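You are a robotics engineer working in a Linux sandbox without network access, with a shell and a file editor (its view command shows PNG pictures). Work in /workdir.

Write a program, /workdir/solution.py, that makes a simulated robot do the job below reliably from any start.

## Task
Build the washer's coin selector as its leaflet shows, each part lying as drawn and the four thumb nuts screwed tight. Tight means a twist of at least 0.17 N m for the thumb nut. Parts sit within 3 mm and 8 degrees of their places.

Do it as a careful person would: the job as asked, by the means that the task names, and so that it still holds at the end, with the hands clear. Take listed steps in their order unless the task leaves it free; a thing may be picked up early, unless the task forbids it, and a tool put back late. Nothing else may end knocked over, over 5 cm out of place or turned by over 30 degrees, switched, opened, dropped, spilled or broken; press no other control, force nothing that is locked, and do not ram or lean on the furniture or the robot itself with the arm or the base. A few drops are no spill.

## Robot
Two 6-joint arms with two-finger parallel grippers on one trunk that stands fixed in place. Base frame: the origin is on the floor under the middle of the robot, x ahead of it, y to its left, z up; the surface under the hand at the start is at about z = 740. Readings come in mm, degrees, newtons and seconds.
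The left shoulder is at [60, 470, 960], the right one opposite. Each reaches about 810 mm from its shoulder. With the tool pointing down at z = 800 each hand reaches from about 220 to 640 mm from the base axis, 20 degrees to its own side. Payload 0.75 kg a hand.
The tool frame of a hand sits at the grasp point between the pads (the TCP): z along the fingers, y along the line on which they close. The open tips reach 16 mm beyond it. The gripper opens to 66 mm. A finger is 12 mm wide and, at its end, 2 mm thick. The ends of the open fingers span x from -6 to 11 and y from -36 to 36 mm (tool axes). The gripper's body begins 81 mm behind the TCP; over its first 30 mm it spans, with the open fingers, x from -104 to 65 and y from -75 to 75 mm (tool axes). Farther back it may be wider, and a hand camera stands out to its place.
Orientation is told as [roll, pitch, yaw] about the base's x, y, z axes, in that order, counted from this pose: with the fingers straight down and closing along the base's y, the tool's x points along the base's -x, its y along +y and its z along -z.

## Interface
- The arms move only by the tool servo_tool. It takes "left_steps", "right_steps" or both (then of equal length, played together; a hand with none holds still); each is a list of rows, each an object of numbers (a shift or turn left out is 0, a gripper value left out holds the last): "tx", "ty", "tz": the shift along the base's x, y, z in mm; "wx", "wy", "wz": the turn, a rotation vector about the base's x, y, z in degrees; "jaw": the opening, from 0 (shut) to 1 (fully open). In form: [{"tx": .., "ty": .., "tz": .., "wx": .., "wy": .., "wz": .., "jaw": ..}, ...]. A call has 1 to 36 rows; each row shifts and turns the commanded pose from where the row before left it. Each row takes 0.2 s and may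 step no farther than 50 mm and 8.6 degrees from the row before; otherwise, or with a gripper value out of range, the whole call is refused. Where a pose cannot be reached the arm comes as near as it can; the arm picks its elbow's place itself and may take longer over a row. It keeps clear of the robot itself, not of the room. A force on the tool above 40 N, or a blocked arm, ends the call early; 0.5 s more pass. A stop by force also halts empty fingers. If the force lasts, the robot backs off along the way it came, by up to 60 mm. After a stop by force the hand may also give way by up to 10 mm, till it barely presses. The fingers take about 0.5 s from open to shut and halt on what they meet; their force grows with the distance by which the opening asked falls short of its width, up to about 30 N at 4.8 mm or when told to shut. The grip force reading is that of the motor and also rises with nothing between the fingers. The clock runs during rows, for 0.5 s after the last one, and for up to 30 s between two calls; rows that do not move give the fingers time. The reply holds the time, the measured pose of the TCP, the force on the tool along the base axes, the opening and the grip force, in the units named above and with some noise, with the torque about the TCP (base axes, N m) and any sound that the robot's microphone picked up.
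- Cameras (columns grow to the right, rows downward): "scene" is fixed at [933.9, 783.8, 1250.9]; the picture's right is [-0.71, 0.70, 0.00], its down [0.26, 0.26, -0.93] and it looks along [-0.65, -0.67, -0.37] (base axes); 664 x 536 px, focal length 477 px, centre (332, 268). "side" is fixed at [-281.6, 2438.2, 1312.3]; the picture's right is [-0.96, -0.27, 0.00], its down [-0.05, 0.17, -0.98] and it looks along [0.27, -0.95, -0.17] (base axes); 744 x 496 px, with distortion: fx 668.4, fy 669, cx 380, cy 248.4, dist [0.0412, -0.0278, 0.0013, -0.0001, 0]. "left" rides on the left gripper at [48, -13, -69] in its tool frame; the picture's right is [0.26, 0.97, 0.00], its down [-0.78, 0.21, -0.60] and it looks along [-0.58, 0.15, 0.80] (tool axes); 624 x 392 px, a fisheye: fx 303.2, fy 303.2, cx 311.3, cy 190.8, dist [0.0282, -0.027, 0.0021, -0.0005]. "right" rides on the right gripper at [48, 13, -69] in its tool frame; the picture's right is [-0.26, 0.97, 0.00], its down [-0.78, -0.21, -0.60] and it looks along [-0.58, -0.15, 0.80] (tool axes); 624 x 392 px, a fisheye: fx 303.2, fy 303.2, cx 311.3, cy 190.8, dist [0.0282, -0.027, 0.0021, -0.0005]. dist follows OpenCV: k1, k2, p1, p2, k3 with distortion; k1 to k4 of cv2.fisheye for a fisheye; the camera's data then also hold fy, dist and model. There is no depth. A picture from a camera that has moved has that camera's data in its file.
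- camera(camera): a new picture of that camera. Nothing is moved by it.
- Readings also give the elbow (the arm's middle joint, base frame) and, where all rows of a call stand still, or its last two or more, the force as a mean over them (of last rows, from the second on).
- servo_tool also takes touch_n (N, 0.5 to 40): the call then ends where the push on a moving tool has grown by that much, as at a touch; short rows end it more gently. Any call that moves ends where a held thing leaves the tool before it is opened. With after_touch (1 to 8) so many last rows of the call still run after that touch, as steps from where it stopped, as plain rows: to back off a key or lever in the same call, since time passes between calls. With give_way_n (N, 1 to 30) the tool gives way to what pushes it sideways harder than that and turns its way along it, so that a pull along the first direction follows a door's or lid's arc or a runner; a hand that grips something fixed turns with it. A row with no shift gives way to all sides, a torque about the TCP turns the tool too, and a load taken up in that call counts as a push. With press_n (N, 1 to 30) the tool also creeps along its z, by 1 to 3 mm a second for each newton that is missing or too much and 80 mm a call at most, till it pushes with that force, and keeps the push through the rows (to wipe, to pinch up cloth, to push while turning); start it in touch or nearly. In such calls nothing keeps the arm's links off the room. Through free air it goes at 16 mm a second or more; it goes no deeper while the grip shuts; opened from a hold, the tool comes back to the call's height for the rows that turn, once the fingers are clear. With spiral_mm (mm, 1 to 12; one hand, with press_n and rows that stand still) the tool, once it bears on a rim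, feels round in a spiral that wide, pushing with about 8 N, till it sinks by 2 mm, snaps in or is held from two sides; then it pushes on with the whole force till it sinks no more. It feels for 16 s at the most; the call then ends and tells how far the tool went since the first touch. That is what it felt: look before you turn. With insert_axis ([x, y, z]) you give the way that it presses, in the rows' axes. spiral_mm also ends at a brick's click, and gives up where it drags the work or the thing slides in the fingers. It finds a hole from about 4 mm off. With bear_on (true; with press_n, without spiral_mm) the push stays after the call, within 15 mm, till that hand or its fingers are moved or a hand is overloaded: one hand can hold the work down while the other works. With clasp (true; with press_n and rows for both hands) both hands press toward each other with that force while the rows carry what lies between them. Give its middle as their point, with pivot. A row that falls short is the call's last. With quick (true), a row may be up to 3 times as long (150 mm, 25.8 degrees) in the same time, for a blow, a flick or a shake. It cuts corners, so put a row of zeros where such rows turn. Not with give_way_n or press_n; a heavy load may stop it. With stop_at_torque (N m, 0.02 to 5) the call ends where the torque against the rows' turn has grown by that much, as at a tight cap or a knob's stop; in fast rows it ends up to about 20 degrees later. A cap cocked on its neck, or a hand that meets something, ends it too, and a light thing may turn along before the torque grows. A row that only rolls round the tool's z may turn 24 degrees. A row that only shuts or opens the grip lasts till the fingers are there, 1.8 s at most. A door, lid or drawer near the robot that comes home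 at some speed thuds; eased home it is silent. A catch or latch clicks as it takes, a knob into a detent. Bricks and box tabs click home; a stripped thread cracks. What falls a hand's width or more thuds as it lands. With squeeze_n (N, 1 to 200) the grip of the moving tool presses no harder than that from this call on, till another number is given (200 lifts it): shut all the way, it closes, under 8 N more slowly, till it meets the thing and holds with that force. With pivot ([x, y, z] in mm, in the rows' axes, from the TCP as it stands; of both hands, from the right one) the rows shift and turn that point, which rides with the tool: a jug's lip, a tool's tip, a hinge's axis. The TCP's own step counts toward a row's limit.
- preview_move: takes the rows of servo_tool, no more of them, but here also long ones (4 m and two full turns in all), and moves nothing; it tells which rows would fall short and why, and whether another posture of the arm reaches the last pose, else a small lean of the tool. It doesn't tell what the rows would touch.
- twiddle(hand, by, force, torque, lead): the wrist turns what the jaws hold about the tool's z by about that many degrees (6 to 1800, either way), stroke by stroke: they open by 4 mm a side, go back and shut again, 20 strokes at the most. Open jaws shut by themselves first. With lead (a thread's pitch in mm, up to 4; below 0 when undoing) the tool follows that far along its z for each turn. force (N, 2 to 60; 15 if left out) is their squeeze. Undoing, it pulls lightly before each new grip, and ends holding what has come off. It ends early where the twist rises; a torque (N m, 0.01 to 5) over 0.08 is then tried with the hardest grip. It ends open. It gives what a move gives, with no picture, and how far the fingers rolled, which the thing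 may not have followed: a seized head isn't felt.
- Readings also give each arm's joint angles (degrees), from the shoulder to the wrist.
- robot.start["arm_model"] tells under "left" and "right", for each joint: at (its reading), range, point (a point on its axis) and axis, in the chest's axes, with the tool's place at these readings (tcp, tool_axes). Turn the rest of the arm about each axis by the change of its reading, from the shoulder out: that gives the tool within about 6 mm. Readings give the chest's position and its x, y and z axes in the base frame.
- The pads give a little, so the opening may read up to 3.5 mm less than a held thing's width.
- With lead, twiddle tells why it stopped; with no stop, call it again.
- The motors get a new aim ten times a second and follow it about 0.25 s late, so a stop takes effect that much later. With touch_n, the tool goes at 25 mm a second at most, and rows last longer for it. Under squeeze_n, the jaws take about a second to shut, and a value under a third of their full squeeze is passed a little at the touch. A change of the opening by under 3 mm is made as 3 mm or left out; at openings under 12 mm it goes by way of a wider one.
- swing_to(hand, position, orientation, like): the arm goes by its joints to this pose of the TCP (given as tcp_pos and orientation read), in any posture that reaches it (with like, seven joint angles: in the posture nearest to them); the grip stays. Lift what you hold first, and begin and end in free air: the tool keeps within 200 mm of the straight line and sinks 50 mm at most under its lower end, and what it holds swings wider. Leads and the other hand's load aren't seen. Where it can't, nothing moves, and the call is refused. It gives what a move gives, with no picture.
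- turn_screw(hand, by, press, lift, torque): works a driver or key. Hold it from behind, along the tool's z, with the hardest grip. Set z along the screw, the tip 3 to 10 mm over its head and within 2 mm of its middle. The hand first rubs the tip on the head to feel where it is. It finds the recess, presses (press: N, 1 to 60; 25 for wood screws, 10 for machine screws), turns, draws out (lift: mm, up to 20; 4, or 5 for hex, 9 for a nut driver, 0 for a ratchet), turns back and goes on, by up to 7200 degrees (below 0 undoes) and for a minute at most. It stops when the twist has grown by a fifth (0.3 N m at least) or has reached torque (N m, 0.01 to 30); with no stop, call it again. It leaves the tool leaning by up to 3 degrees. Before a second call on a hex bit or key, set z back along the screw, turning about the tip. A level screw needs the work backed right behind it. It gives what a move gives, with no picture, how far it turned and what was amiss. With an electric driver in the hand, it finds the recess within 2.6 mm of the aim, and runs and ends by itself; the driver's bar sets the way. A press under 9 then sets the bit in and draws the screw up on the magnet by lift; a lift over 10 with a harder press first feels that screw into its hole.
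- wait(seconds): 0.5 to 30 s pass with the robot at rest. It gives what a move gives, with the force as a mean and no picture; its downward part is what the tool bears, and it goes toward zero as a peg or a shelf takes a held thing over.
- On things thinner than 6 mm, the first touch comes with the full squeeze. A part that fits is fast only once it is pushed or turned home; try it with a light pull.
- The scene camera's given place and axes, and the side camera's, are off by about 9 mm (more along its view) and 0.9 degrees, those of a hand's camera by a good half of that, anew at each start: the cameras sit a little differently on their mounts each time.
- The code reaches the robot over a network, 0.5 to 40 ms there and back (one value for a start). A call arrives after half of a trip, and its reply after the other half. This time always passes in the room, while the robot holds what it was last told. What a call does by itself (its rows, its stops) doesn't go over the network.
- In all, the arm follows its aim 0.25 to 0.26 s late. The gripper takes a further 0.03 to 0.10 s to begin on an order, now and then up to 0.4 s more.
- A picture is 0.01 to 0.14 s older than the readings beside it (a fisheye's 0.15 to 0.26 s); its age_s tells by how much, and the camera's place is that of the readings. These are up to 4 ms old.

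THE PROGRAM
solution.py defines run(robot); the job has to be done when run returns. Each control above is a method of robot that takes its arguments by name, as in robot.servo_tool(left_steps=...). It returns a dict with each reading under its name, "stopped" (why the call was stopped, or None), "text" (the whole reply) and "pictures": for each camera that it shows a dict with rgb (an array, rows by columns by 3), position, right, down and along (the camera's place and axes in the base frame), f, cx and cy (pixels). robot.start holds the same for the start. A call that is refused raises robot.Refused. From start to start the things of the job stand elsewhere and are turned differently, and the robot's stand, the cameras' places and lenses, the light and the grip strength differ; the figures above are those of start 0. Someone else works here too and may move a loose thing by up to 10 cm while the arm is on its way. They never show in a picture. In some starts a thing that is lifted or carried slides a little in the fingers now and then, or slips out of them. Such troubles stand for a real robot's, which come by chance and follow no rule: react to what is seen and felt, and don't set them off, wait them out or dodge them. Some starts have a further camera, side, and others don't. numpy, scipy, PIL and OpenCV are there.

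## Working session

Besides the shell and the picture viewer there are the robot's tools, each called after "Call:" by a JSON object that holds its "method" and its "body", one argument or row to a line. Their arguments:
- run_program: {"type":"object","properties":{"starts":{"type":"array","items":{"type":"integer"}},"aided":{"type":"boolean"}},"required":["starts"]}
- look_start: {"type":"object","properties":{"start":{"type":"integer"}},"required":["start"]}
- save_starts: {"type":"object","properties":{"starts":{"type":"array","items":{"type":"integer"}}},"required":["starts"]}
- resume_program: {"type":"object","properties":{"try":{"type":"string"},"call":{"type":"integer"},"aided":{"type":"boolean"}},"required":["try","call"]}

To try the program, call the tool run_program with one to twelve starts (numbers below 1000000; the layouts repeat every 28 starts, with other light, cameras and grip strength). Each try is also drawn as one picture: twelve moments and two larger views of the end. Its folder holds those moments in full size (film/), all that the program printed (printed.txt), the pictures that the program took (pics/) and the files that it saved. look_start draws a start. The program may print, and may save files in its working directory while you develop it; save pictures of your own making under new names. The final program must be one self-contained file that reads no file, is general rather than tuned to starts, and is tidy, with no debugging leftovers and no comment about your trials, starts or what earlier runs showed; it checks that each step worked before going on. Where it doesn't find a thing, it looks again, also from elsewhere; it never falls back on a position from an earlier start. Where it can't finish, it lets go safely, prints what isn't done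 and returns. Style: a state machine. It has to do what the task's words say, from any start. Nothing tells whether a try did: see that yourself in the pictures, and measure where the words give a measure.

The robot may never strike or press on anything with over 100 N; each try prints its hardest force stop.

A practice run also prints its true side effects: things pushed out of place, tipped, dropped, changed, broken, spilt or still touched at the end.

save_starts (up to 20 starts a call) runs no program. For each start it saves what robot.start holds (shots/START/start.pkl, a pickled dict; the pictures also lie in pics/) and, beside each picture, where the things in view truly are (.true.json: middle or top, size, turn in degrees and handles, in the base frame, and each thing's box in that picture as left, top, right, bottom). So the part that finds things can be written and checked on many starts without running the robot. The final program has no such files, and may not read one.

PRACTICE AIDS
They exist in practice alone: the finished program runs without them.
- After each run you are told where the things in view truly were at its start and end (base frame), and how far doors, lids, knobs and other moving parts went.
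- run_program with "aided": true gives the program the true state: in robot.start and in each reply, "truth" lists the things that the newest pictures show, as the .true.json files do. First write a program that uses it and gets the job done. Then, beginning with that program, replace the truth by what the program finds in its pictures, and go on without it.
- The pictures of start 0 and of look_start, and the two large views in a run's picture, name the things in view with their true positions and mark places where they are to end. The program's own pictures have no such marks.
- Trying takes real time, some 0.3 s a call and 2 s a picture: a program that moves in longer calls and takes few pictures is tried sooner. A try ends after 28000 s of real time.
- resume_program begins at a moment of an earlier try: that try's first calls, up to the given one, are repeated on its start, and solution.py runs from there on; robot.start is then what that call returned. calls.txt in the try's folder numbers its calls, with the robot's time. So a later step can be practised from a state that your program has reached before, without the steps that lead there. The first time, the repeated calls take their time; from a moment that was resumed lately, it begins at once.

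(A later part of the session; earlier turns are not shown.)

```bash
cd /workdir; cat src/c_vision.py src/d_arm.py
```

```text
# ------------------------------------------------------------------------------------------------ pictures

class Picture:
    """A picture of a hand camera. `camera` is its pose; `blockers` lists (shape, pose, margin) that may hide things."""

    BINS = 8

    def __init__(self, data, camera, blockers=()):
        self.rgb = data["rgb"]
        self.camera, self.blockers = camera, list(blockers)
        self.focal = np.array([data["f"], data.get("fy", data["f"])])
        self.centre = np.array([data["cx"], data["cy"]])
        self.dist = np.asarray(data["dist"], float)[:4]
        self.size = np.array(self.rgb.shape[1::-1])
        self.smooth = cv2.GaussianBlur(self.rgb.astype(np.float32), (0, 0), 0.7)
        steps = np.linalg.norm(self.smooth[2::3, ::3] - self.smooth[:-2:3, ::3], axis=2) / 2
        self.faint = max(2.0, 2.5 * float(np.percentile(steps[steps > 0], 35)))
        self._responses = None

    @property
    def eye(self):
        return self.camera[:3, 3]

    def _stretch(self, theta):
        t, k = theta * theta, self.dist
        return 1 + t * (k[0] + t * (k[1] + t * (k[2] + t * k[3])))

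    def project(self, points):
        c = (points - self.eye) @ self.camera[:3, :3]
        r = np.maximum(np.hypot(c[..., 0], c[..., 1]), 1e-9)
        theta = np.minimum(np.arctan2(r, c[..., 2]), 1.5)
        return self.centre + self.focal * c[..., :2] * (theta * self._stretch(theta) / r)[..., None]

    def rays(self, pixels):
        xy = (np.asarray(pixels, float) - self.centre) / self.focal
        r = np.maximum(np.linalg.norm(xy, axis=-1, keepdims=True), 1e-9)
        theta = r
        for _ in range(6):
            theta = r / self._stretch(theta)
        return np.concatenate([xy * np.sin(theta) / r, np.cos(theta)], -1) @ self.camera[:3, :3].T

    def onto(self, pixels, z):
        """Where the pixels' rays meet the level plane at height z."""
        way = self.rays(pixels)
        return self.eye + way * (z - self.eye[2]) / np.minimum(way[..., 2:], -0.02)

    def inside(self, pixels, border=4):
        lit = np.linalg.norm(pixels - self.centre, axis=-1) < 0.52 * self.size[0] - border
        return lit & (pixels >= border).all(-1) & (pixels < self.size - 1 - border).all(-1)

    def shows(self, points, pixels=None):
        seen = self.inside(self.project(points) if pixels is None else pixels)
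        for shape, T, margin in self.blockers:
            if seen.any():
                back = inverse(T)
                seen[seen] = ~shape.hides(carry(back, self.eye), carry(back, points[seen]), margin)
        return seen

    def colours(self, pixels):
        grid = np.asarray(pixels, np.float32).reshape(-1, np.shape(pixels)[-2], 2)
        found = cv2.remap(self.smooth, grid, None, cv2.INTER_LINEAR, borderMode=cv2.BORDER_REPLICATE)
        return found.reshape(np.shape(pixels)[:-1] + (3,))

    def responses(self):
        """For each of BINS directions, how clearly an edge runs across that direction within a pixel or so."""
        if self._responses is None:
            image = cv2.GaussianBlur(self.smooth, (0, 0), 0.7)
            gx, gy = (cv2.Sobel(image, cv2.CV_32F, dx, 1 - dx, scale=0.125) for dx in (1, 0))
            xx, yy, xy = (gx * gx).sum(2), (gy * gy).sum(2), (gx * gy).sum(2)
            power = np.sqrt((xx - yy) ** 2 + 4 * xy ** 2) + 1e-6
            strength = power / (power + self.faint ** 2)
            crest = strength * np.sqrt(power / cv2.dilate(power, np.ones((5, 5))))
            maps = []
            for k in range(self.BINS):
                double = 2 * np.pi * k / self.BINS
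                along = np.maximum(((xx - yy) * np.cos(double) + 2 * xy * np.sin(double)) / power, 0)
                maps.append(cv2.dilate((crest * along * along).astype(np.float32), np.ones((3, 3))))
            self._responses = np.array(maps)
        return self._responses

    def trace(self, shape, T):
        """The visible edge samples of a shape: points, pixels, normals (outward on silhouettes), silhouette flags."""
        points, outward, visible = shape.outline(carry(inverse(T), self.eye))
        points = carry(T, points[visible])
        pixels = self.project(points)
        seen = self.shows(points, pixels)
        points, pixels, outward = points[seen], pixels[seen], outward[visible][seen] @ T[:3, :3].T
        along = self.project(points + 0.2 * shape.edges[visible, 3:6][seen] @ T[:3, :3].T) - pixels
        normals = unit(along[:, ::-1] * [-1, 1])
        flip = ((self.project(points + 0.2 * outward) - pixels) * normals).sum(1) < 0
        normals[flip] *= -1
        return points, pixels, normals, outward.any(1)

    def nearest_edges(self, pixels, normals, span):
        """Along each normal, the offset of the likeliest edge within span pixels, and how clear it is (0 to 1)."""
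        s = np.arange(-span - 1, span + 1.01, 0.5)
        grid = pixels[:, None] + s[None, :, None] * normals[:, None]
        side = normals[:, None, ::-1] * [-1.2, 1.2]
        before, middle, after = (self.colours(grid + k * side) for k in (-1, 0, 1))
        profile = (before + middle + after) / 3
        slope = np.linalg.norm(profile[:, 2:] - profile[:, :-2], axis=2)
        lengthwise = np.linalg.norm(after - before, axis=2)[:, 2:-2] / 2.4
        peak, s = slope[:, 1:-1], s[2:-2]
        clear = peak ** 2 / (peak ** 2 + self.faint ** 2 + 4 * lengthwise ** 2)
        clear *= (peak >= slope[:, :-2]) & (peak > slope[:, 2:])
        worth = clear * np.sqrt(peak / (peak.max(1, keepdims=True) + 1e-6)) * np.exp(-2 * (s / span) ** 2)
        i, j = np.arange(len(pixels)), worth.argmax(1)
        a, b, c = slope[i, j], slope[i, j + 1], slope[i, j + 2]
        return s[j] + np.clip(0.25 * (a - c) / np.minimum(a - 2 * b + c, -1e-6), -0.3, 0.3), clear[i, j]

    def best_shift(self, shape, T, span):
        """Slides the shape's edges over the picture by up to span pixels. Returns the best score and pose."""
        _, pixels, normals, _ = self.trace(shape, T)
        if len(pixels) < 12:
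            return 0.0, T
        every = max(1, len(pixels) // 90)
        bins = np.round(np.arctan2(normals[:, 1], normals[:, 0]) * self.BINS / np.pi).astype(int) % self.BINS
        steps = np.arange(-span, span + 1, 1 if span <= 8 else 2)
        u, v = (np.clip(pixels[::every, k, None].round().astype(int) + steps, 0, self.size[k] - 1) for k in (0, 1))
        scores = self.responses()[bins[::every, None, None], v[:, :, None], u[:, None, :]].mean(0)
        row, column = np.unravel_index(scores.argmax(), scores.shape)
        middle = pixels.mean(0)
        old, new = self.rays([middle, middle + [steps[column], steps[row]]])
        return float(scores[row, column]), shifted(T, (new - old) * np.linalg.norm(T[:3, 3] - self.eye))


class Fit:
    """A fitted pose with its covariance. `score` is the share of its edges that the pictures confirm, and `weakest`
    is that share among the edges of the least confirmed direction."""

    def __init__(self, T, score=0.0, weakest=0.0, count=0, covariance=np.eye(6) * 1e4):
        self.T, self.score, self.weakest, self.count, self.covariance = T, score, weakest, count, covariance


DIRECTIONS = np.array([np.cos(np.arange(6) * np.pi / 6), np.sin(np.arange(6) * np.pi / 6)])


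def fit_pose(shape, pictures, T, weights, spans=(6, 4, 3, 2), expected=None):
    """Draws the shape's edges onto those of the pictures, held by a prior of the given weights about `expected`."""
    expected = T if expected is None else expected
    prior = weights.T @ weights
    result = Fit(T)
    for span in spans:
        seen = []
        for picture in pictures:
            points, pixels, normals, silhouette = picture.trace(shape, T)
            if len(points) >= 6:
                offsets, clear = picture.nearest_edges(pixels, normals, span)
                slopes = np.stack([((picture.project(points + 0.05 * e) - pixels) * normals).sum(1) / 0.05
                                   for e in np.eye(3)], 1)
                J = np.c_[np.radians(np.cross(points - T[:3, 3], slopes)), slopes]
                seen.append((J, offsets, clear, np.where(silhouette, 1.0, 0.5), normals))
        if not seen:
            return Fit(T)
        J, offsets, clear, worth, normals = (np.concatenate(column) for column in zip(*seen))
        noise = 0.4 * np.sqrt(max(1.0, len(J) / 40))
        off_prior, step = step_between(expected, T), np.zeros(6)
        for scale in (span / 2, span / 3, span / 4):
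            w = worth * clear / (1 + ((offsets - J @ step) / max(scale, 0.6)) ** 2) / noise ** 2
            information = J.T @ (J * w[:, None]) + prior
            step = np.linalg.solve(information, J.T @ (w * offsets) - prior @ off_prior)
        T = nudged(T, step)
        agree = clear * np.exp(-0.5 * ((offsets - J @ step) / 0.9) ** 2)
        shares = worth[:, None] * (normals @ DIRECTIONS) ** 6
        result = Fit(T, float(agree @ worth / worth.sum()), float((agree @ shares / (shares.sum(0) + 0.5)).min()), len(J),
                     np.linalg.inv(information))
    return result




# ------------------------------------------------------------------------------------------------ the arms

UPPER_ARM, FOREARM, HAND = 305.94, 300.0, 199.7
HAND_TO_TOOL = np.array([[0, 0, 1], [0, 1, 0], [-1, 0, 0]], float)


def hinge(axis, radians):
    c, s = np.cos(radians), np.sin(radians)
    i, j = (axis + 1) % 3, (axis + 2) % 3
    R = np.zeros(np.shape(radians) + (3, 3))
    R[..., axis, axis], R[..., i, i], R[..., j, j], R[..., j, i], R[..., i, j] = 1, c, c, s, -s
    return R


def forward(shoulder, joints):
    """The tool's pose and the step that it makes per degree of each joint.

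    The joints are: the arm's heading, the upper arm's dip below level, the elbow's bend, and the wrist's roll,
    pitch and second roll."""
    R, point, axes, points = np.eye(3), np.array(shoulder, float), [], []
    for axis, turn, length in zip((2, 1, 1, 0, 1, 0), np.radians(joints), (0, UPPER_ARM, FOREARM, 0, HAND, 0)):
        axes.append(R[:, axis])
        points.append(point)
        R = R @ hinge(axis, turn)
        point = point + length * R[:, 0]
    axes = np.array(axes)
    return pose(R @ HAND_TO_TOOL, point), np.c_[axes, np.radians(np.cross(axes, point - np.array(points)))].T


def backward(shoulder, T):
    """The joints for one pose or a stack of poses. Out of reach, the elbow's bend is zero."""
    wrist = T[..., :3, 3] - HAND * T[..., :3, 2] - shoulder
    x, y, z = np.moveaxis(wrist, -1, 0)
    bend = np.arccos(np.clip((x * x + y * y + z * z - UPPER_ARM ** 2 - FOREARM ** 2) / (2 * UPPER_ARM * FOREARM), -1, 1))
    dip = -np.arctan2(z, np.hypot(x, y)) - np.arctan2(FOREARM * np.sin(bend), UPPER_ARM + FOREARM * np.cos(bend))
    swing = np.arctan2(y, x)
    N = hinge(1, -dip - bend) @ hinge(2, -swing) @ T[..., :3, :3] @ HAND_TO_TOOL.T
    return np.degrees(np.stack([swing, dip, bend, np.arctan2(N[..., 1, 0], -N[..., 2, 0]),
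                                np.arccos(np.clip(N[..., 0, 0], -1, 1)), np.arctan2(N[..., 0, 1], N[..., 0, 2])], -1))


def reading_pose(reply, side):
    turn = Rotation.from_euler("xyz", reply[side + "_orientation"], degrees=True).as_matrix()
    return pose(turn @ TOOL_DOWN, reply[side + "_tcp_pos"])


def camera_pose(data):
    return pose(Rotation.from_matrix(np.array([data["right"], data["down"], data["along"]]).T).as_matrix(), data["position"])


def usual_lead(joints, ways):
    """By how much the command leads joints that last ran the given ways (1, -1, or 0 for neither)."""
    reach = (UPPER_ARM * np.cos(np.radians(joints[1])) + FOREARM * np.cos(np.radians(joints[1] + joints[2]))) / 540
    return np.array([0, -1.15 * reach, -0.38, 0, 0, 0]) + ways * np.array([0.15, 0.83 * reach, 0.2, 0.12, 0.12, 0.12])


class Slipped(Exception):
    """The part has left the fingers."""


class Hindered(Exception):
    """A move that should have been free was stopped."""


class Arm:
    """One arm with its gripper and camera. Poses are those of the true fingers, as far as they are calibrated.

    The joints sag, and stick until their command leads them far enough. So the command is kept track of, and exact
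    moves end with each joint running the same way every time, which makes its lead repeat."""

    ROWS = 36
    ROW_KEYS = ("wx", "wy", "wz", "tx", "ty", "tz")
    DEAD_BAND = np.array([0.3, 1.8, 1.1, 0.2, 0.6, 0.2])
    NEWTON_METRES_PER_DEGREE = 2.7

    def __init__(self, robot, side):
        self.robot, self.side = robot, side
        self.sign = 1 if side == "left" else -1
        self.shoulder = np.array([60.0, 470.0 * self.sign, 960.0])
        self.offsets, self.flange = np.zeros(6), np.eye(4)
        self.given_mount = inverse(reading_pose(robot.start, side)) @ camera_pose(robot.start["pictures"][side])
        self.mount = self.given_mount
        self.command, self.ways, self.trim = None, np.zeros(6), None
        self.load = None
        self.take_in(robot.start)

    def take_in(self, reply):
        self.reply = reply
        self.joints = backward(self.shoulder, reading_pose(reply, self.side))
        self.opening = float(reply[self.side + "_grip_width"])
        if self.load and self.opening < self.load.grip.width - 5:
            self.command = None
            raise Slipped

    def pose_at(self, joints):
        return forward(self.shoulder, joints + self.offsets)[0] @ self.flange

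    def joints_for(self, T):
        return backward(self.shoulder, T @ inverse(self.flange)) - self.offsets

    @property
    def tool(self):
        return self.pose_at(self.joints)

    def miss(self, T):
        """How far the fingertips are from their place, with an error in height counting less."""
        step = lever(18 * self.tool[:3, 2]) @ step_between(self.tool, T)
        return float(np.linalg.norm(step * [0.2, 0.2, 0.4, 1, 1, 0.35]))

    def look(self, blockers=()):
        data = self.robot.camera(camera=self.side)["pictures"][self.side]
        self.joints = backward(self.shoulder, camera_pose(data) @ inverse(self.given_mount))
        return self.picture(data, self.joints, self.opening, blockers)

    def picture(self, data, joints, opening, blockers=()):
        tool = self.pose_at(joints)
        picture = Picture(data, tool @ self.mount, [(fingers(round(opening)), tool, 1.0), *blockers])
        picture.arm, picture.data, picture.joints, picture.opening, picture.tool = self, data, joints, opening, tool
        return picture

    def swing(self, aim):
        """Sets the command to these joint values, which must be near the present ones."""
        T, self.command = forward(self.shoulder, aim)[0], None
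        angles = Rotation.from_matrix(T[:3, :3] @ TOOL_DOWN).as_euler("xyz", degrees=True)
        try:
            self.take_in(self.robot.swing_to(hand=self.side, position=T[:3, 3].tolist(), orientation=angles.tolist(),
                                             like=list(self.reply[self.side + "_joint angles"])))
        except self.robot.Refused as refusal:
            raise Hindered(str(refusal)) from None
        self.command = T

    def relax(self):
        """Sets the command to where it just holds the arm up."""
        self.ways = np.zeros(6)
        self.swing(self.joints + usual_lead(self.joints, self.ways))

    def rows_through(self, aims, step_mm=49.0):
        """The rows that take the command through these joint values."""
        if self.command is None:
            self.relax()
        rows, last = [], self.command
        for aim in aims:
            T = forward(self.shoulder, aim)[0]
            step = step_between(last, T)
            only_rolls = np.linalg.norm(np.r_[np.cross(step[:3], T[:3, 2]), step[3:]]) < 0.01
            count = int(max(np.linalg.norm(step[:3]) / (23.5 if only_rolls else 8.5), np.linalg.norm(step[3:]) / step_mm)) + 1
            rows += [dict(zip(self.ROW_KEYS, (step / count).tolist())) for _ in range(count)]
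            last = T
        return rows

    def play(self, rows, **options):
        """Plays rows, in as many calls as they need. Returns why they were stopped, or None."""
        command, self.command = self.command, None
        for first in range(0, len(rows), self.ROWS):
            self.take_in(self.robot.servo_tool(**{self.side + "_steps": rows[first:first + self.ROWS]}, **options))
            if self.reply["stopped"]:
                return self.reply["stopped"]
        if command is not None and "press_n" not in options:
            for row in rows:
                command = nudged(command, np.array([row.get(key, 0.0) for key in self.ROW_KEYS]))
            self.command = command
        return None

    def line(self, T, step_mm=15.0, start=None):
        """The joint path of a straight move to T."""
        start = self.tool if start is None else start
        step = step_between(start, T)
        count = int(max(np.linalg.norm(step[:3]) / 8, np.linalg.norm(step[3:]) / step_mm)) + 1
        return [self.joints_for(nudged(start, step * (k + 1) / count)) for k in range(count)]

    def aloft(self, T):
        """T, raised if need be until the gripper and its load pass over all that lies on the mat."""
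        points = np.r_[GRIPPER_CORNERS, self.load.corners] if self.load else GRIPPER_CORNERS
        return shifted(T, EZ * max(0.0, CLEAR_HEIGHT - carry(T, points)[:, 2].min()))

    def route(self, stops):
        """The joint path that rises, goes by the joints from stop to stop, and comes straight down on the last."""
        start, end = self.tool, stops[-1]
        stops = [self.aloft(T) for T in (start, *stops)]
        path = self.line(stops[0], 20.0) if stops[0][2, 3] > start[2, 3] + 1 else []
        for A, B in zip(stops, stops[1:]):
            a, b = self.joints_for(A), self.joints_for(B)
            span = np.abs(b - a)
            count = int(max(span[:3].max() / 4.2, span[3:].max() / 7.5, np.linalg.norm(B[:3, 3] - A[:3, 3]) / 40)) + 1
            path += [self.joints_for(self.aloft(self.pose_at(a + (b - a) * (k + 1) / count))) for k in range(count)]
        return path + (self.line(end, 15.0, stops[-1]) if stops[-1][2, 3] > end[2, 3] + 1 else [])

    def follow(self, path, opening=None):
        """Moves through free air along a joint path."""
        aims, last, ways = [], self.joints, self.ways
        for joints in path:
            moves = np.abs(joints - last) > 0.05
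            ways, last = np.where(moves, np.sign(joints - last), ways), np.where(moves, joints, last)
            aims.append(joints + usual_lead(joints, ways))
        rows = self.rows_through(aims) + [{}]
        if opening is not None:
            rows[0]["jaw"] = opening / FULL_OPENING
        self.ways = ways
        if self.play(rows):
            raise Hindered(self.reply["stopped"])

    def travel(self, *stops, opening=None):
        self.trim = None
        self.follow(self.route(stops), opening)

    def rise(self, mm):
        self.follow(self.line(shifted(self.tool, mm * EZ), 8.0))

    def come_down(self, T, tolerance, tries=4):
        """Comes down on T from a little above, again and again until the fingertips are within the tolerance."""
        goal = self.joints_for(T)
        fall = goal - self.joints_for(shifted(T, 5 * EZ))
        for _ in range(tries):
            self.ways = np.where(np.abs(fall) > 0.05, np.sign(fall), 1)
            trim, gain = (np.zeros(6), 0.9) if self.trim is None else (self.trim, 0.6)
            aim = goal + usual_lead(goal, self.ways) + trim
            self.swing(aim - self.ways * (np.maximum(np.abs(fall), 0.25) + self.DEAD_BAND))
            self.swing(aim)
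            self.trim = np.clip(trim + gain * (goal - self.joints), -0.9, 0.9)
            note("  down", (lever(18 * T[:3, 2]) @ step_between(T, self.tool)))  #D
            if self.miss(T) < tolerance:
                return True
        return False

    def lower(self, T, push=0.0):
        """Goes on down to T after come_down, and then pushes for a moment with so many newtons."""
        goal = self.joints_for(T)
        aim = goal + (usual_lead(goal, self.ways) + self.trim) * [0, 1, 1, 1, 1, 1]
        torques = -push * np.degrees(forward(self.shoulder, goal)[1][5]) / 1000
        pushing = aim + torques / self.NEWTON_METRES_PER_DEGREE
        return self.play(self.rows_through([aim, pushing, pushing, aim] if push else [aim, aim], 2.5))

    def set_opening(self, opening, **options):
        return self.play([{"jaw": float(np.clip(opening / FULL_OPENING, 0, 1))}], **options)

    def shut(self, squeeze=200.0):
        """Shuts the fingers until they press."""
        for _ in range(3):
            self.set_opening(0, squeeze_n=squeeze)
            if self.reply[self.side + "_finger_force"] > min(0.6 * squeeze, 12):
                break
```

```bash
cd /workdir; cat src/e_calibration.py src/f_world.py
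```

```text
# ------------------------------------------------------------------------------------------------ calibration

def find_mount(arm, pictures):
    """Finds where the camera sits against the open fingers, from the mean of pictures with various backgrounds."""
    opening = pictures[0].opening
    mean = Picture({**pictures[0].data, "rgb": np.mean([p.rgb for p in pictures], axis=0)}, arm.given_mount)
    shape = finger_edges(opening)
    points, pixels, normals, _ = mean.trace(shape, np.eye(4))
    cores = mean.project(np.array([3, opening / 2 + 3, -5]) * np.c_[np.ones(len(points)), np.sign(points[:, 1]), np.ones(len(points))])
    outward = 4 * normals * np.sign(((pixels - cores) * normals).sum(1, keepdims=True))
    steps = np.arange(-19.5, 20, 1.5)
    offsets = np.stack(np.meshgrid(steps[3:-3], steps[3:-3], steps), -1).reshape(-1, 3)
    tried = mean.project(points[None, ::2] + offsets[:, None])
    outer, inner = (np.log(mean.colours(tried + k * outward[::2]).max(-1) + 25) for k in (1, -1))
    best = offsets[np.clip(outer - inner, -0.7, 0.7).mean(1).argmax()]
    fit = fit_pose(shape, [mean], pose(t=best), stiffness(0.35, 6), (8, 6, 4, 3, 2), np.eye(4))
    note("mount", arm.side, step_between(np.eye(4), fit.T), fit.score)  #D
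    if fit.score > 0.7:
        arm.mount = inverse(fit.T) @ arm.given_mount
    return fit.score > 0.7


def level_grid(frame, us, vs):
    """Points of a frame's level plane, with rows along its first axis and columns along its second."""
    return carry(frame, np.stack(np.meshgrid(us, vs, [0], indexing="ij"), -1)[:, :, 0])


def top_view(picture, points):
    """The colours at a grid of points, and where the picture shows them."""
    pixels = picture.project(points)
    seen = picture.shows(points.reshape(-1, 3), pixels.reshape(-1, 2))
    return picture.colours(pixels), seen.reshape(points.shape[:2])


def greenness(rgb):
    return (rgb[..., 1] - rgb[..., 0]) / (rgb[..., 1] + rgb[..., 0] + 20)


def guess_plate(picture):
    """The pose of the grey, plate-sized patch in the green mat, with a score from 0 to 1."""
    steps = np.arange(-80, 81) * 4.0
    points = level_grid(pose(t=picture.onto(picture.centre + [0, -70], PLATE_TOP)), steps, steps)
    rgb, seen = top_view(picture, points)
    green = np.clip((greenness(rgb) - 0.02) / 0.06, 0, 1) * seen
    grey = np.clip(3.5 - 10 * np.ptp(rgb, axis=2) / (rgb.max(2) + 20), 0, 1) * (1 - green) * seen
    best = (0.0, np.eye(4))
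    grid = level_grid(np.eye(4), steps[45:-45], steps[45:-45])
    for turn in range(-110, -69, 5):
        outside = (np.abs(grid @ spin(turn * EZ))[..., :2] - [97, 67]).max(-1)
        inner, outer = (((outside > low) & (outside < low + 18)).astype(np.float32) for low in (-20, 2))
        shares = [cv2.filter2D(layer.astype(np.float32), -1, ring / ring.sum(), borderType=cv2.BORDER_CONSTANT)
                  for layer, ring in ((grey - green, inner), (green, outer))]
        score = np.minimum(*shares) + 0.5 * (shares[0] + shares[1])
        if score.max() / 2 > best[0]:
            best = (score.max() / 2, pose(spin(turn * EZ), points[np.unravel_index(score.argmax(), score.shape)]))
    return best


def search_plate(picture, guess, spread, tries):
    """Fits the plate from a rough guess, then from poses scattered round the best so far by `spread` mm."""
    random = np.random.default_rng(0)
    best = Fit(guess)
    for attempt in range(tries):
        scatter = random.normal(size=6) * spread * [0.3, 0.3, 0.3, 0.5, 0.5, 0.8] * (attempt > 0)
        start = picture.best_shift(PLATE, nudged(best.T if attempt % 2 else guess, scatter), int(2 * spread))[1]
        fit = fit_pose(PLATE, [picture], start, stiffness(3, 10), (12, 8, 6, 4, 3, 2))
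        best = fit if fit.score > best.score else best
        if best.score > 0.5 and attempt >= 2:
            break
    return best


class Calibration:
    """Learns the plate's pose, and how the true joints and fingers of both arms differ from their readings, from
    sightings of the plate."""

    ARM_SPREAD = [2.0] * 6 + [0.3] * 3 + [1.2] * 3
    NOISE = np.diag([0.08] * 3 + [0.25] * 3) ** 2

    def __init__(self, arms):
        self.arms, self.sightings, self.plate = arms, [], None
        self.counts = {arm.side: 0 for arm in arms}
        self.state, self.prior_state = np.zeros((2, 6 + 12 * len(arms)))
        self.information = self.prior = np.diag(np.array([0.05, 0.05, 20, 100, 100, 1.0] + self.ARM_SPREAD * len(arms)) ** -2)

    def loosen(self):
        """Allows for the plate having been pushed since it was last seen."""
        covariance = np.linalg.inv(self.information)
        covariance[2:5, 2:5] += np.diag([5.0, 20.0, 20.0]) ** 2
        self.sightings, self.prior_state, self.prior = [], self.state.copy(), np.linalg.inv(covariance)

    def add(self, picture, fit):
        if self.plate is None:
            self.plate = self.first_plate = pose(spin(heading(fit.T[:, 0]) * EZ), [*fit.T[:2, 3], PLATE_TOP])
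        self.sightings.append((picture.arm, picture.joints, inverse(picture.tool) @ fit.T,
                               np.linalg.inv(fit.covariance + self.NOISE)))
        self.counts[picture.arm.side] += 1
        for _ in range(3):
            self.improve()

    def improve(self):
        information, gradient = self.prior, self.prior @ (self.state - self.prior_state)
        for arm, joints, plate_in_tool, weight in self.sightings:
            flange, slopes = forward(arm.shoulder, joints + arm.offsets)
            seen = flange @ arm.flange @ plate_in_tool
            error = step_between(self.plate, seen)
            J, first = np.zeros((6, len(self.state))), 6 + 12 * self.arms.index(arm)
            J[:, :6] = -np.eye(6)
            J[:, first:first + 12] = lever(seen[:3, 3] - flange[:3, 3]) @ np.c_[slopes, np.kron(np.eye(2), flange[:3, :3])]
            if self.counts[arm.side] > 4 and len(self.sightings) > 1:
                weight = weight / (1 + error @ weight @ error / 30)
            information = information + J.T @ weight @ J
            gradient = gradient + J.T @ weight @ error
        self.state, self.information = self.state - np.linalg.solve(information, gradient), information
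        self.plate = nudged(self.first_plate, self.state[:6])
        for arm, values in zip(self.arms, self.state[6:].reshape(-1, 12)):
            arm.offsets, arm.flange = values[:6], nudged(np.eye(4), values[6:])


# ------------------------------------------------------------------------------------------------ what is where

class Thing:
    """A part at the pose T. `seat` is its pose on the plate once it has been fitted there."""

    def __init__(self, kind, T, score=0.0):
        self.kind, self.T, self.score, self.seat = kind, T, score, None
        self.is_tight = False


class Load:
    """A part in the fingers, at the pose T in the tool's frame."""

    def __init__(self, thing, grip, T):
        self.thing, self.grip, self.T = thing, grip, T

    @property
    def corners(self):
        return carry(self.T, self.thing.kind.shape.corners if self.thing.kind is not COVER else body_cloud(COVER)[::3])


@lru_cache(maxsize=None)
def cloud_of(shape_or_solid):
    """Points all over a shape, for finding how near the gripper comes to it."""
    solids = getattr(shape_or_solid, "solids", [shape_or_solid])
    rims = [solid.edges[:, :3] for solid in solids]
    return np.vstack(rims + [(rim[::2] + solid.middle) / 2 + (rim[::2] - solid.middle) * EZ / 2 for rim, solid in zip(rims, solids)])


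def sheet_cloud(width, depth, z):
    return np.stack(np.meshgrid(np.linspace(-width / 2, width / 2, 25), np.linspace(-depth / 2, depth / 2, 18), [z]), -1).reshape(-1, 3)


PLATE_CLOUD = np.vstack([cloud_of(solid) for solid in PLATE_SOLIDS])
COVER_SHEET = sheet_cloud(194, 134, -7.0)


def body_cloud(kind):
    return np.r_[cloud_of(kind.shape), COVER_SHEET] if kind is COVER else cloud_of(kind.shape)


@lru_cache(maxsize=None)
def mass_centre(kind):
    volumes = [ConvexHull(solid.corners).volume for solid in kind.shape.solids]
    return np.average([solid.corners.mean(0) for solid in kind.shape.solids], axis=0, weights=volumes)


def mass_height(kind, ups):
    """How high the centre of mass lies over a level floor when these directions of the part point up."""
    return (ups @ (mass_centre(kind) - kind.shape.corners).T).max(-1)


def same_rest(kind, a, b):
    if kind.is_round:
        return any(abs((twin[:3, :3] @ a)[2] - b[2]) < 0.3 for twin in kind.twins)
    return any(angle(twin[:3, :3] @ a, b) < 20 for twin in kind.twins)


@lru_cache(maxsize=None)
def rests_of(kind):
    """The directions in the part that point up when it rests on a level floor, beginning with upright."""
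    rests = [EZ]
    if kind is COVER:
        return rests
    around = np.array([spin(EZ * turn) @ [0.1, 0, 1] for turn in range(0, 360, 30)])
    faces = -Solid(kind.shape.corners).planes[:, :3]
    for up in unit(faces[np.argsort(mass_height(kind, faces))]):
        stable = (mass_height(kind, unit(around @ aligning(EZ, up).T)) > mass_height(kind, up)).all()
        if stable and not any(same_rest(kind, up, rest) for rest in rests):
            rests.append(up)
    return rests


def attitudes(kind, up, step):
    """The different turns, about `step` degrees apart, of a part that rests with this direction up."""
    if kind.is_round and abs(up[2]) > 0.9:
        return [aligning(up, EZ)]
    twofold = any(angle(twin[:3, :3] @ up, up) < 1 or kind.is_round for twin in kind.twins[1:])
    span = 180 if twofold else 360
    return [spin(EZ * turn) @ aligning(up, EZ) for turn in np.linspace(0, span, round(span / step), endpoint=False)]


def resting_height(kind, R, floor):
    return floor + (kind.half_height if kind is COVER else -(kind.shape.corners @ R[2]).min())


class World:
    def __init__(self, calibration):
        self.calibration, self.things = calibration, []
        self.mat, self.leaflet = None, None

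    @property
    def plate(self):
        return self.calibration.plate

    def pose_of(self, thing):
        return thing.T if thing.seat is None else self.plate @ thing.seat

    def missing(self, kind):
        return len(kind.seats) - sum(thing.kind is kind for thing in self.things)

    def loose(self, kind):
        return [thing for thing in self.things if thing.kind is kind and thing.seat is None]

    def mat_depth(self, points):
        """How far inside the mat's border the points lie."""
        return (MAT_HALF - np.abs(carry(inverse(self.mat), points)[..., :2])).min(-1)

    def plate_depth(self, points):
        return (np.array([97, 67]) - np.abs(carry(inverse(self.plate), points)[..., :2])).min(-1)

    def outward(self, point):
        """The level direction in which the mat's nearest border is crossed."""
        uv = carry(inverse(self.mat), point)[:2]
        axis = np.argmin(MAT_HALF - np.abs(uv))
        return self.mat[:3, axis] * np.sign(uv[axis])

    def floor(self, points, margin=0.0):
        return np.where(self.plate_depth(points) > -margin, PLATE_TOP, np.where(self.mat_depth(points) > -margin, MAT, TABLE))

    def walls(self):
        """The tall things behind the mat, as (shape, pose)."""
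        return [(BASKET, self.mat)] + ([] if self.leaflet is None else [(LEAFLET, self.leaflet)])

    def wall_gap(self, points):
        return min(shape.distance(carry(inverse(T), points)).min() for shape, T in self.walls())

    def cloud(self, without=None):
        """Points on everything low."""
        parts = [carry(self.plate, PLATE_CLOUD), carry(self.mat, cloud_of(BATTENS))]
        parts += [carry(self.pose_of(thing), body_cloud(thing.kind)) for thing in self.things if thing is not without]
        return np.vstack(parts)

    def blockers(self, plate=None, without=None):
        """The fitted parts, which may hide the plate or each other, as Picture takes them."""
        plate = self.plate if plate is None else plate
        return [(thing.kind.shape, plate @ thing.seat, 0.6) for thing in self.things
                if thing.seat is not None and thing is not without]
```

```bash
cd /workdir; cat src/g_plans.py
```

```text
# ------------------------------------------------------------------------------------------------ choosing a hold

PAD = np.array([3.3, 0.0, 13.0])
HOVER = 40.0
NO_WAY = 1e3


def lean_of(tools):
    return np.degrees(np.arccos(np.clip(-tools[..., 2, 2], -1, 1)))


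def strain(arm, tools, rises=(0.0, 55.0)):
    """For a stack of tool poses: a cost that grows as the arm nears its limits there or straight above."""
    cost = 0.0
    for rise in rises:
        raised = tools.copy()
        raised[..., 2, 3] += rise
        _, dip, bend, roll, pitch, twist = np.moveaxis(arm.joints_for(raised), -1, 0)
        for margin, comfortable in ((-10.5 - dip, 6), (dip + 135, 10), (bend - 18, 18), (150 - bend, 10), (pitch - 17, 12),
                                    (120 - pitch, 8), (110 - np.abs(roll), 40), (168 - np.abs(twist), 15)):
            cost = cost + np.where(margin < 0, NO_WAY, 1.5 * np.clip(1 - margin / comfortable, 0, 1) ** 2)
    return cost


def viewpoint(arm, target, distance, turn=0.0, least_lean=-15):
    """The most upright pose that the arm takes with ease in which the target lies `distance` beyond its TCP."""
    facing = spin(EZ * heading(target - arm.shoulder))
    turns = [facing @ spin(-EY * lean) @ spin(EZ * turn) @ TOOL_DOWN for lean in range(least_lean, 66, 5)]
    tools = np.array([pose(R, target - R @ [-12, 0, distance]) for R in turns])
    return tools[np.argmin(strain(arm, tools, [0.0]) + 0.1 * np.arange(len(tools)))]


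def way_up(tool):
    """The steepest way along which open fingers leave a part without sweeping sideways."""
    return unit(EZ - tool[:3, 1] * tool[2, 1])


def gripper_points(opening):
    return np.r_[fingers(round(opening)).corners, CAMERA_BODY.corners, GRIPPER_SKIN]


def room(world, tool, opening, cloud):
    """How near the gripper comes to the cloud, the floor or the walls; its body and camera count as wider."""
    hand = fingers(round(opening))
    local = carry(inverse(tool), cloud)
    corners, body = carry(tool, hand.corners), carry(tool, np.r_[CAMERA_BODY.corners, GRIPPER_SKIN])
    gaps = [(corners[:, 2] - world.floor(corners, 3)).min() + 1, (body[:, 2] - world.floor(body, 25)).min() - 4,
            world.wall_gap(corners), world.wall_gap(body) - 3]
    if len(local):
        gaps += [hand.distance(local).min(), GRIPPER_BODY.distance(local).min() - 3, CAMERA_BODY.distance(local).min() - 3]
    return float(min(gaps))


def crowding(gap):
    return NO_WAY if gap < 0.5 else 6 * max(0.0, 1 - gap / 4) ** 2


class Hold:
    """A grip with the tool's pose in the part's frame."""

    def __init__(self, grip, tool, cost=0.0):
        self.grip, self.tool, self.cost = grip, tool, cost

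    def fits(self, kind):
        """Whether the fingers can shut on the grip without meeting the rest of the part first."""
        return fingers(round(self.grip.width + 2)).distance(carry(inverse(self.tool), body_cloud(kind))).min() > 0.4


def holds_of(kind, T):
    """The ways to hold a part that lies at T: each level grip, from both sides, with several leans and depths."""
    holds, up = [], T[2, :3]
    for grip in kind.grips:
        if abs(grip.across @ up) > 0.6:
            continue
        down = unit(grip.across * (grip.across @ up) - up)
        for across in (grip.across, -grip.across):
            for lean in range(-45, 46, 5):
                z = spin(across * lean) @ down
                R = np.c_[np.cross(across, z), across, z]
                for lift, cost in ((0.0, 0.0), (2.0, 0.4), (4.0, 1.5)):
                    holds.append(Hold(grip, pose(R, grip.middle - lift * down - R @ PAD), cost + grip.cost))
    return holds


def spins_of(kind, T):
    """T, and for a round part the poses that look the same."""
    return [T @ pose(spin(EZ * turn)) for turn in range(0, 360, 15)] if kind.is_round else [T]


def squared(kind, T):
    """T, with a round part that lies on its side turned until its x axis is level."""
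    if kind.is_round and abs(T[2, 2]) < 0.75:
        x = unit(np.cross(T[:3, 2], EZ))
        return pose(np.c_[x, np.cross(T[:3, 2], x), T[:3, 2]], T[:3, 3])
    return T


def swung(poses, vectors, pivots):
    """A stack of poses, each turned by its rotation vector about its pivot."""
    R = Rotation.from_rotvec(vectors.reshape(-1, 3), degrees=True).as_matrix().reshape(vectors.shape + (3,))
    result = poses.copy()
    result[..., :3, :3] = R @ poses[..., :3, :3]
    result[..., :3, 3] = np.einsum("...ij,...j->...i", R, poses[..., :3, 3] - pivots) + pivots
    return result


class Stance:
    """One end of a move: the tool's pose, and the opening with which the fingers come or go."""

    def __init__(self, tool, opening, cost):
        self.tool, self.opening, self.cost = tool, opening, cost


class Site:
    """One end of a move: for each hold, the tool poses that serve there and what they cost."""

    def __init__(self, world, arm, thing, holds, tools, costs, gaps):
        self.world, self.holds, self.gaps = world, holds, gaps
        self.tools = tools.reshape(len(holds), -1, 4, 4)
        self.costs = np.broadcast_to(costs, tools.shape[:-2]).reshape(len(holds), -1).astype(float)
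        self.costs[self.tools[..., 2, 2] > -0.5] = NO_WAY
        useful = self.costs < NO_WAY
        self.costs[useful] += strain(arm, self.tools[useful]) + (lean_of(self.tools[useful]) / 22) ** 2
        self.least = self.costs.min(1)
        self.cloud = world.cloud(without=thing)

    def best(self, index, ceiling):
        """The cheapest stance for a hold once the room round the gripper is counted, if it costs under ceiling."""
        found = None
        for variant in np.argsort(self.costs[index])[:12]:
            cost, tool = self.costs[index, variant], self.tools[index, variant]
            for extra, gap in enumerate(self.gaps):
                if cost + 0.7 * extra >= ceiling:
                    break
                opening = min(self.holds[index].grip.width + gap, FULL_OPENING)
                near = self.cloud[np.abs(self.cloud[:, :2] - tool[:2, 3]).max(1) < (190 if lean_of(tool) > 25 else 70)]
                total = cost + 0.7 * extra + crowding(room(self.world, tool, opening, near))
                if total < ceiling:
                    found, ceiling = Stance(tool, opening, total), total
        return found


def tools_for(holds, poses):
    return np.array(poses)[None] @ np.array([hold.tool for hold in holds])[:, None]


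def pick_site(world, arm, thing, holds, T):
    """The tool may come a little askew, since the pads square the part as they shut."""
    tools = tools_for(holds, spins_of(thing.kind, T) if abs(T[2, 2]) >= 0.75 else [T])
    tips = np.array([0] if thing.kind.is_round else [0, -4, 4, -8, 8, -12, 12])
    pads, axes = tools[..., :3, 3] + tools[..., :3, :3] @ PAD, unit(np.cross(tools[..., :3, 1], EZ))
    tools = np.stack([swung(tools, axes * tip, pads) for tip in tips], 2)
    return Site(world, arm, thing, holds, tools, 0.4 * np.abs(tips), (18, 13, 9))


def seat_site(world, arm, thing, holds, seat):
    kind = thing.kind
    poses = [T for twin in kind.twins for T in spins_of(kind, world.plate @ seat @ twin)]
    return Site(world, arm, thing, holds, tools_for(holds, poses), 0.0, (8, 5))


def floor_site(world, arm, thing, holds, poses, costs):
    """The part may be let go aslant, if that leaves the tool more upright and the part falls into its rest."""
    kind, poses = thing.kind, np.array(poses)
    tools = tools_for(holds, poses)
    axes = unit(np.cross(tools[..., :3, 2], -EZ))
    slants = [0, 12, 24, 31, 38] if lean_of(tools).min() > 0 and kind is not COVER else [0]
    all_tools, all_costs = [], []
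    for slant in slants:
        ups = [np.einsum("pji,hpj->hpi", poses[:, :3, :3], EZ * np.cos(a) - np.cross(axes, EZ) * np.sin(a))
               for a in np.radians([slant, slant + 7, slant + 9])]
        heights = [mass_height(kind, up) for up in ups]
        slanted = swung(tools, axes * slant, carry_each(poses, mass_centre(kind)))
        slanted[..., 2, 3] += heights[0] - mass_height(kind, poses[:, 2, :3])
        all_tools.append(slanted)
        all_costs.append(costs + 0.7 * (slant / 12) ** 2 + NO_WAY * (slant > 0) * (heights[2] < heights[1]))
    return Site(world, arm, thing, holds, np.stack(all_tools, 2), np.stack(all_costs, 2), (8, 5))


def carry_each(poses, point):
    return poses[..., :3, :3] @ point + poses[..., :3, 3]


class Move:
    def __init__(self, arm, hold, pick, place, to_seat):
        self.arm, self.hold, self.pick, self.place, self.to_seat = arm, hold, pick, place, to_seat
        self.cost = hold.cost + pick.cost + place.cost


def cheapest_move(world, arms, thing, place_site, to_seat, ceiling):
    """The cheapest way to take the thing from where it lies to place_site(arm, holds), or None."""
    T = squared(thing.kind, thing.T)
    holds, best = holds_of(thing.kind, T), None
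    for arm in arms if holds else []:
        source = pick_site(world, arm, thing, holds, T)
        if source.least.min() >= ceiling:
            continue
        target = place_site(arm, holds)
        least = source.least + target.least + [hold.cost for hold in holds]
        for index in np.argsort(least)[:150]:
            hold = holds[index]
            if least[index] >= ceiling:
                break
            pick = hold.fits(thing.kind) and source.best(index, ceiling - hold.cost - target.least[index])
            place = pick and target.best(index, ceiling - hold.cost - pick.cost)
            if place:
                best = Move(arm, hold, pick, place, to_seat)
                ceiling = best.cost
    return best


def free_spots(world, arms, thing):
    """Clear places on the mat for setting a part down: two that both arms reach, and two that suit each arm."""
    kind = thing.kind
    points = level_grid(world.mat, np.arange(-420, 421, 10), np.arange(-145, 141, 10)).reshape(-1, 3)
    cloud = world.cloud(without=thing)[:, :2]
    if kind is COVER:
        clear = cKDTree(cloud / [67, 97]).query(points[:, :2] / [67, 97], p=np.inf)[0] * 67 - 60
    else:
        clear = np.minimum(cKDTree(cloud).query(points[:, :2])[0], world.mat_depth(points) + 8) - kind.shape.reach
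    cramped = np.where(clear < 12, NO_WAY, 6 * np.clip(1 - clear / 60, 0, 1) ** 2)
    reaches = np.array([np.linalg.norm((points - arm.shoulder)[:, :2], axis=1) for arm in arms])
    spots = []
    for cost in [np.clip(reaches.max(0) - 560, 0, None) / 25, *(np.abs(reaches - 380) / 60)]:
        cost = cost + cramped
        for _ in range(2):
            if cost.min() < NO_WAY:
                spots.append(points[cost.argmin()])
                cost = cost + NO_WAY * (np.linalg.norm(points - spots[-1], axis=1) < 70)
    return spots


def onward_costs(world, arms, thing, poses, seat):
    """For upright poses of the part on the mat: what it costs to take it from each to its seat."""
    holds, costs = holds_of(thing.kind, poses[0]), np.full(len(poses), 25.0)
    for arm in arms:
        target = seat_site(world, arm, thing, holds, seat)
        least = target.least + [hold.cost for hold in holds]
        for index in np.argsort(least)[:40]:
            place = least[index] < 25 and holds[index].fits(thing.kind) and target.best(index, 25)
            if place:
                tools = tools_for([holds[index]], [T for upright in poses for T in spins_of(thing.kind, upright)])[0]
                picks = (strain(arm, tools) + (lean_of(tools) / 22) ** 2).reshape(len(poses), -1).min(1)
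                costs = np.minimum(costs, picks + place.cost + holds[index].cost)
    return costs


def resting_places(world, arms, thing, seat):
    """Poses in which the part may be set down on its way to the seat, and what the rest of the way costs from each."""
    kind, spots = thing.kind, free_spots(world, arms, thing)
    turns = (0, 180) if kind is COVER else range(0, 360, 30)

    def laid(up):
        return [pose(R, [*spot[:2], resting_height(kind, R, MAT)])
                for spot in spots for R in (spin(EZ * (turn + heading(world.mat[:, 0]))) @ aligning(up, EZ) for turn in turns)]

    if not spots:
        return [], []
    upright = laid(EZ)
    onward = onward_costs(world, arms, thing, upright, seat)
    flips = [twin for twin in kind.twins if twin[2, 2] < 0][:1]
    poses = upright + [T @ flip for flip in flips for T in upright]
    costs = list(onward) * (1 + len(flips))
    if max((twin[:3, :3] @ thing.T[2, :3])[2] for twin in kind.twins) < 0.75:
        lies = squared(kind, thing.T)[2, :3]
        ups = [lies] if kind.is_round and abs(lies[2]) < 0.75 else \
            [EY, -EY] if kind.is_round else [twin[:3, :3] @ up for up in rests_of(kind)[1:] for twin in kind.twins]
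        for up in ups:
            if abs(up[2]) < 0.5 and mass_height(kind, up) < 13:
                poses += laid(up)
                costs += [onward.min() + 14] * len(upright)
    return poses, np.array(costs)


def plan_move(world, arms, thing, seat, relay_cost=5.0):
    """The next move of the thing: to its seat, or onto the mat where it then lies better. None if there is no way."""
    direct = None
    if abs(thing.T[2, 2]) > 0.993 and (thing.T[2, 2] > 0 or any(twin[2, 2] < 0 for twin in thing.kind.twins)):
        direct = cheapest_move(world, arms, thing, lambda arm, holds: seat_site(world, arm, thing, holds, seat), True, 40)
    if direct and direct.cost < relay_cost + 2:
        return direct
    poses, costs = resting_places(world, arms, thing, seat)
    if not poses:
        return direct
    return cheapest_move(world, arms, thing, lambda arm, holds: floor_site(world, arm, thing, holds, poses, costs + relay_cost),
                         False, direct.cost if direct else 120) or direct
```

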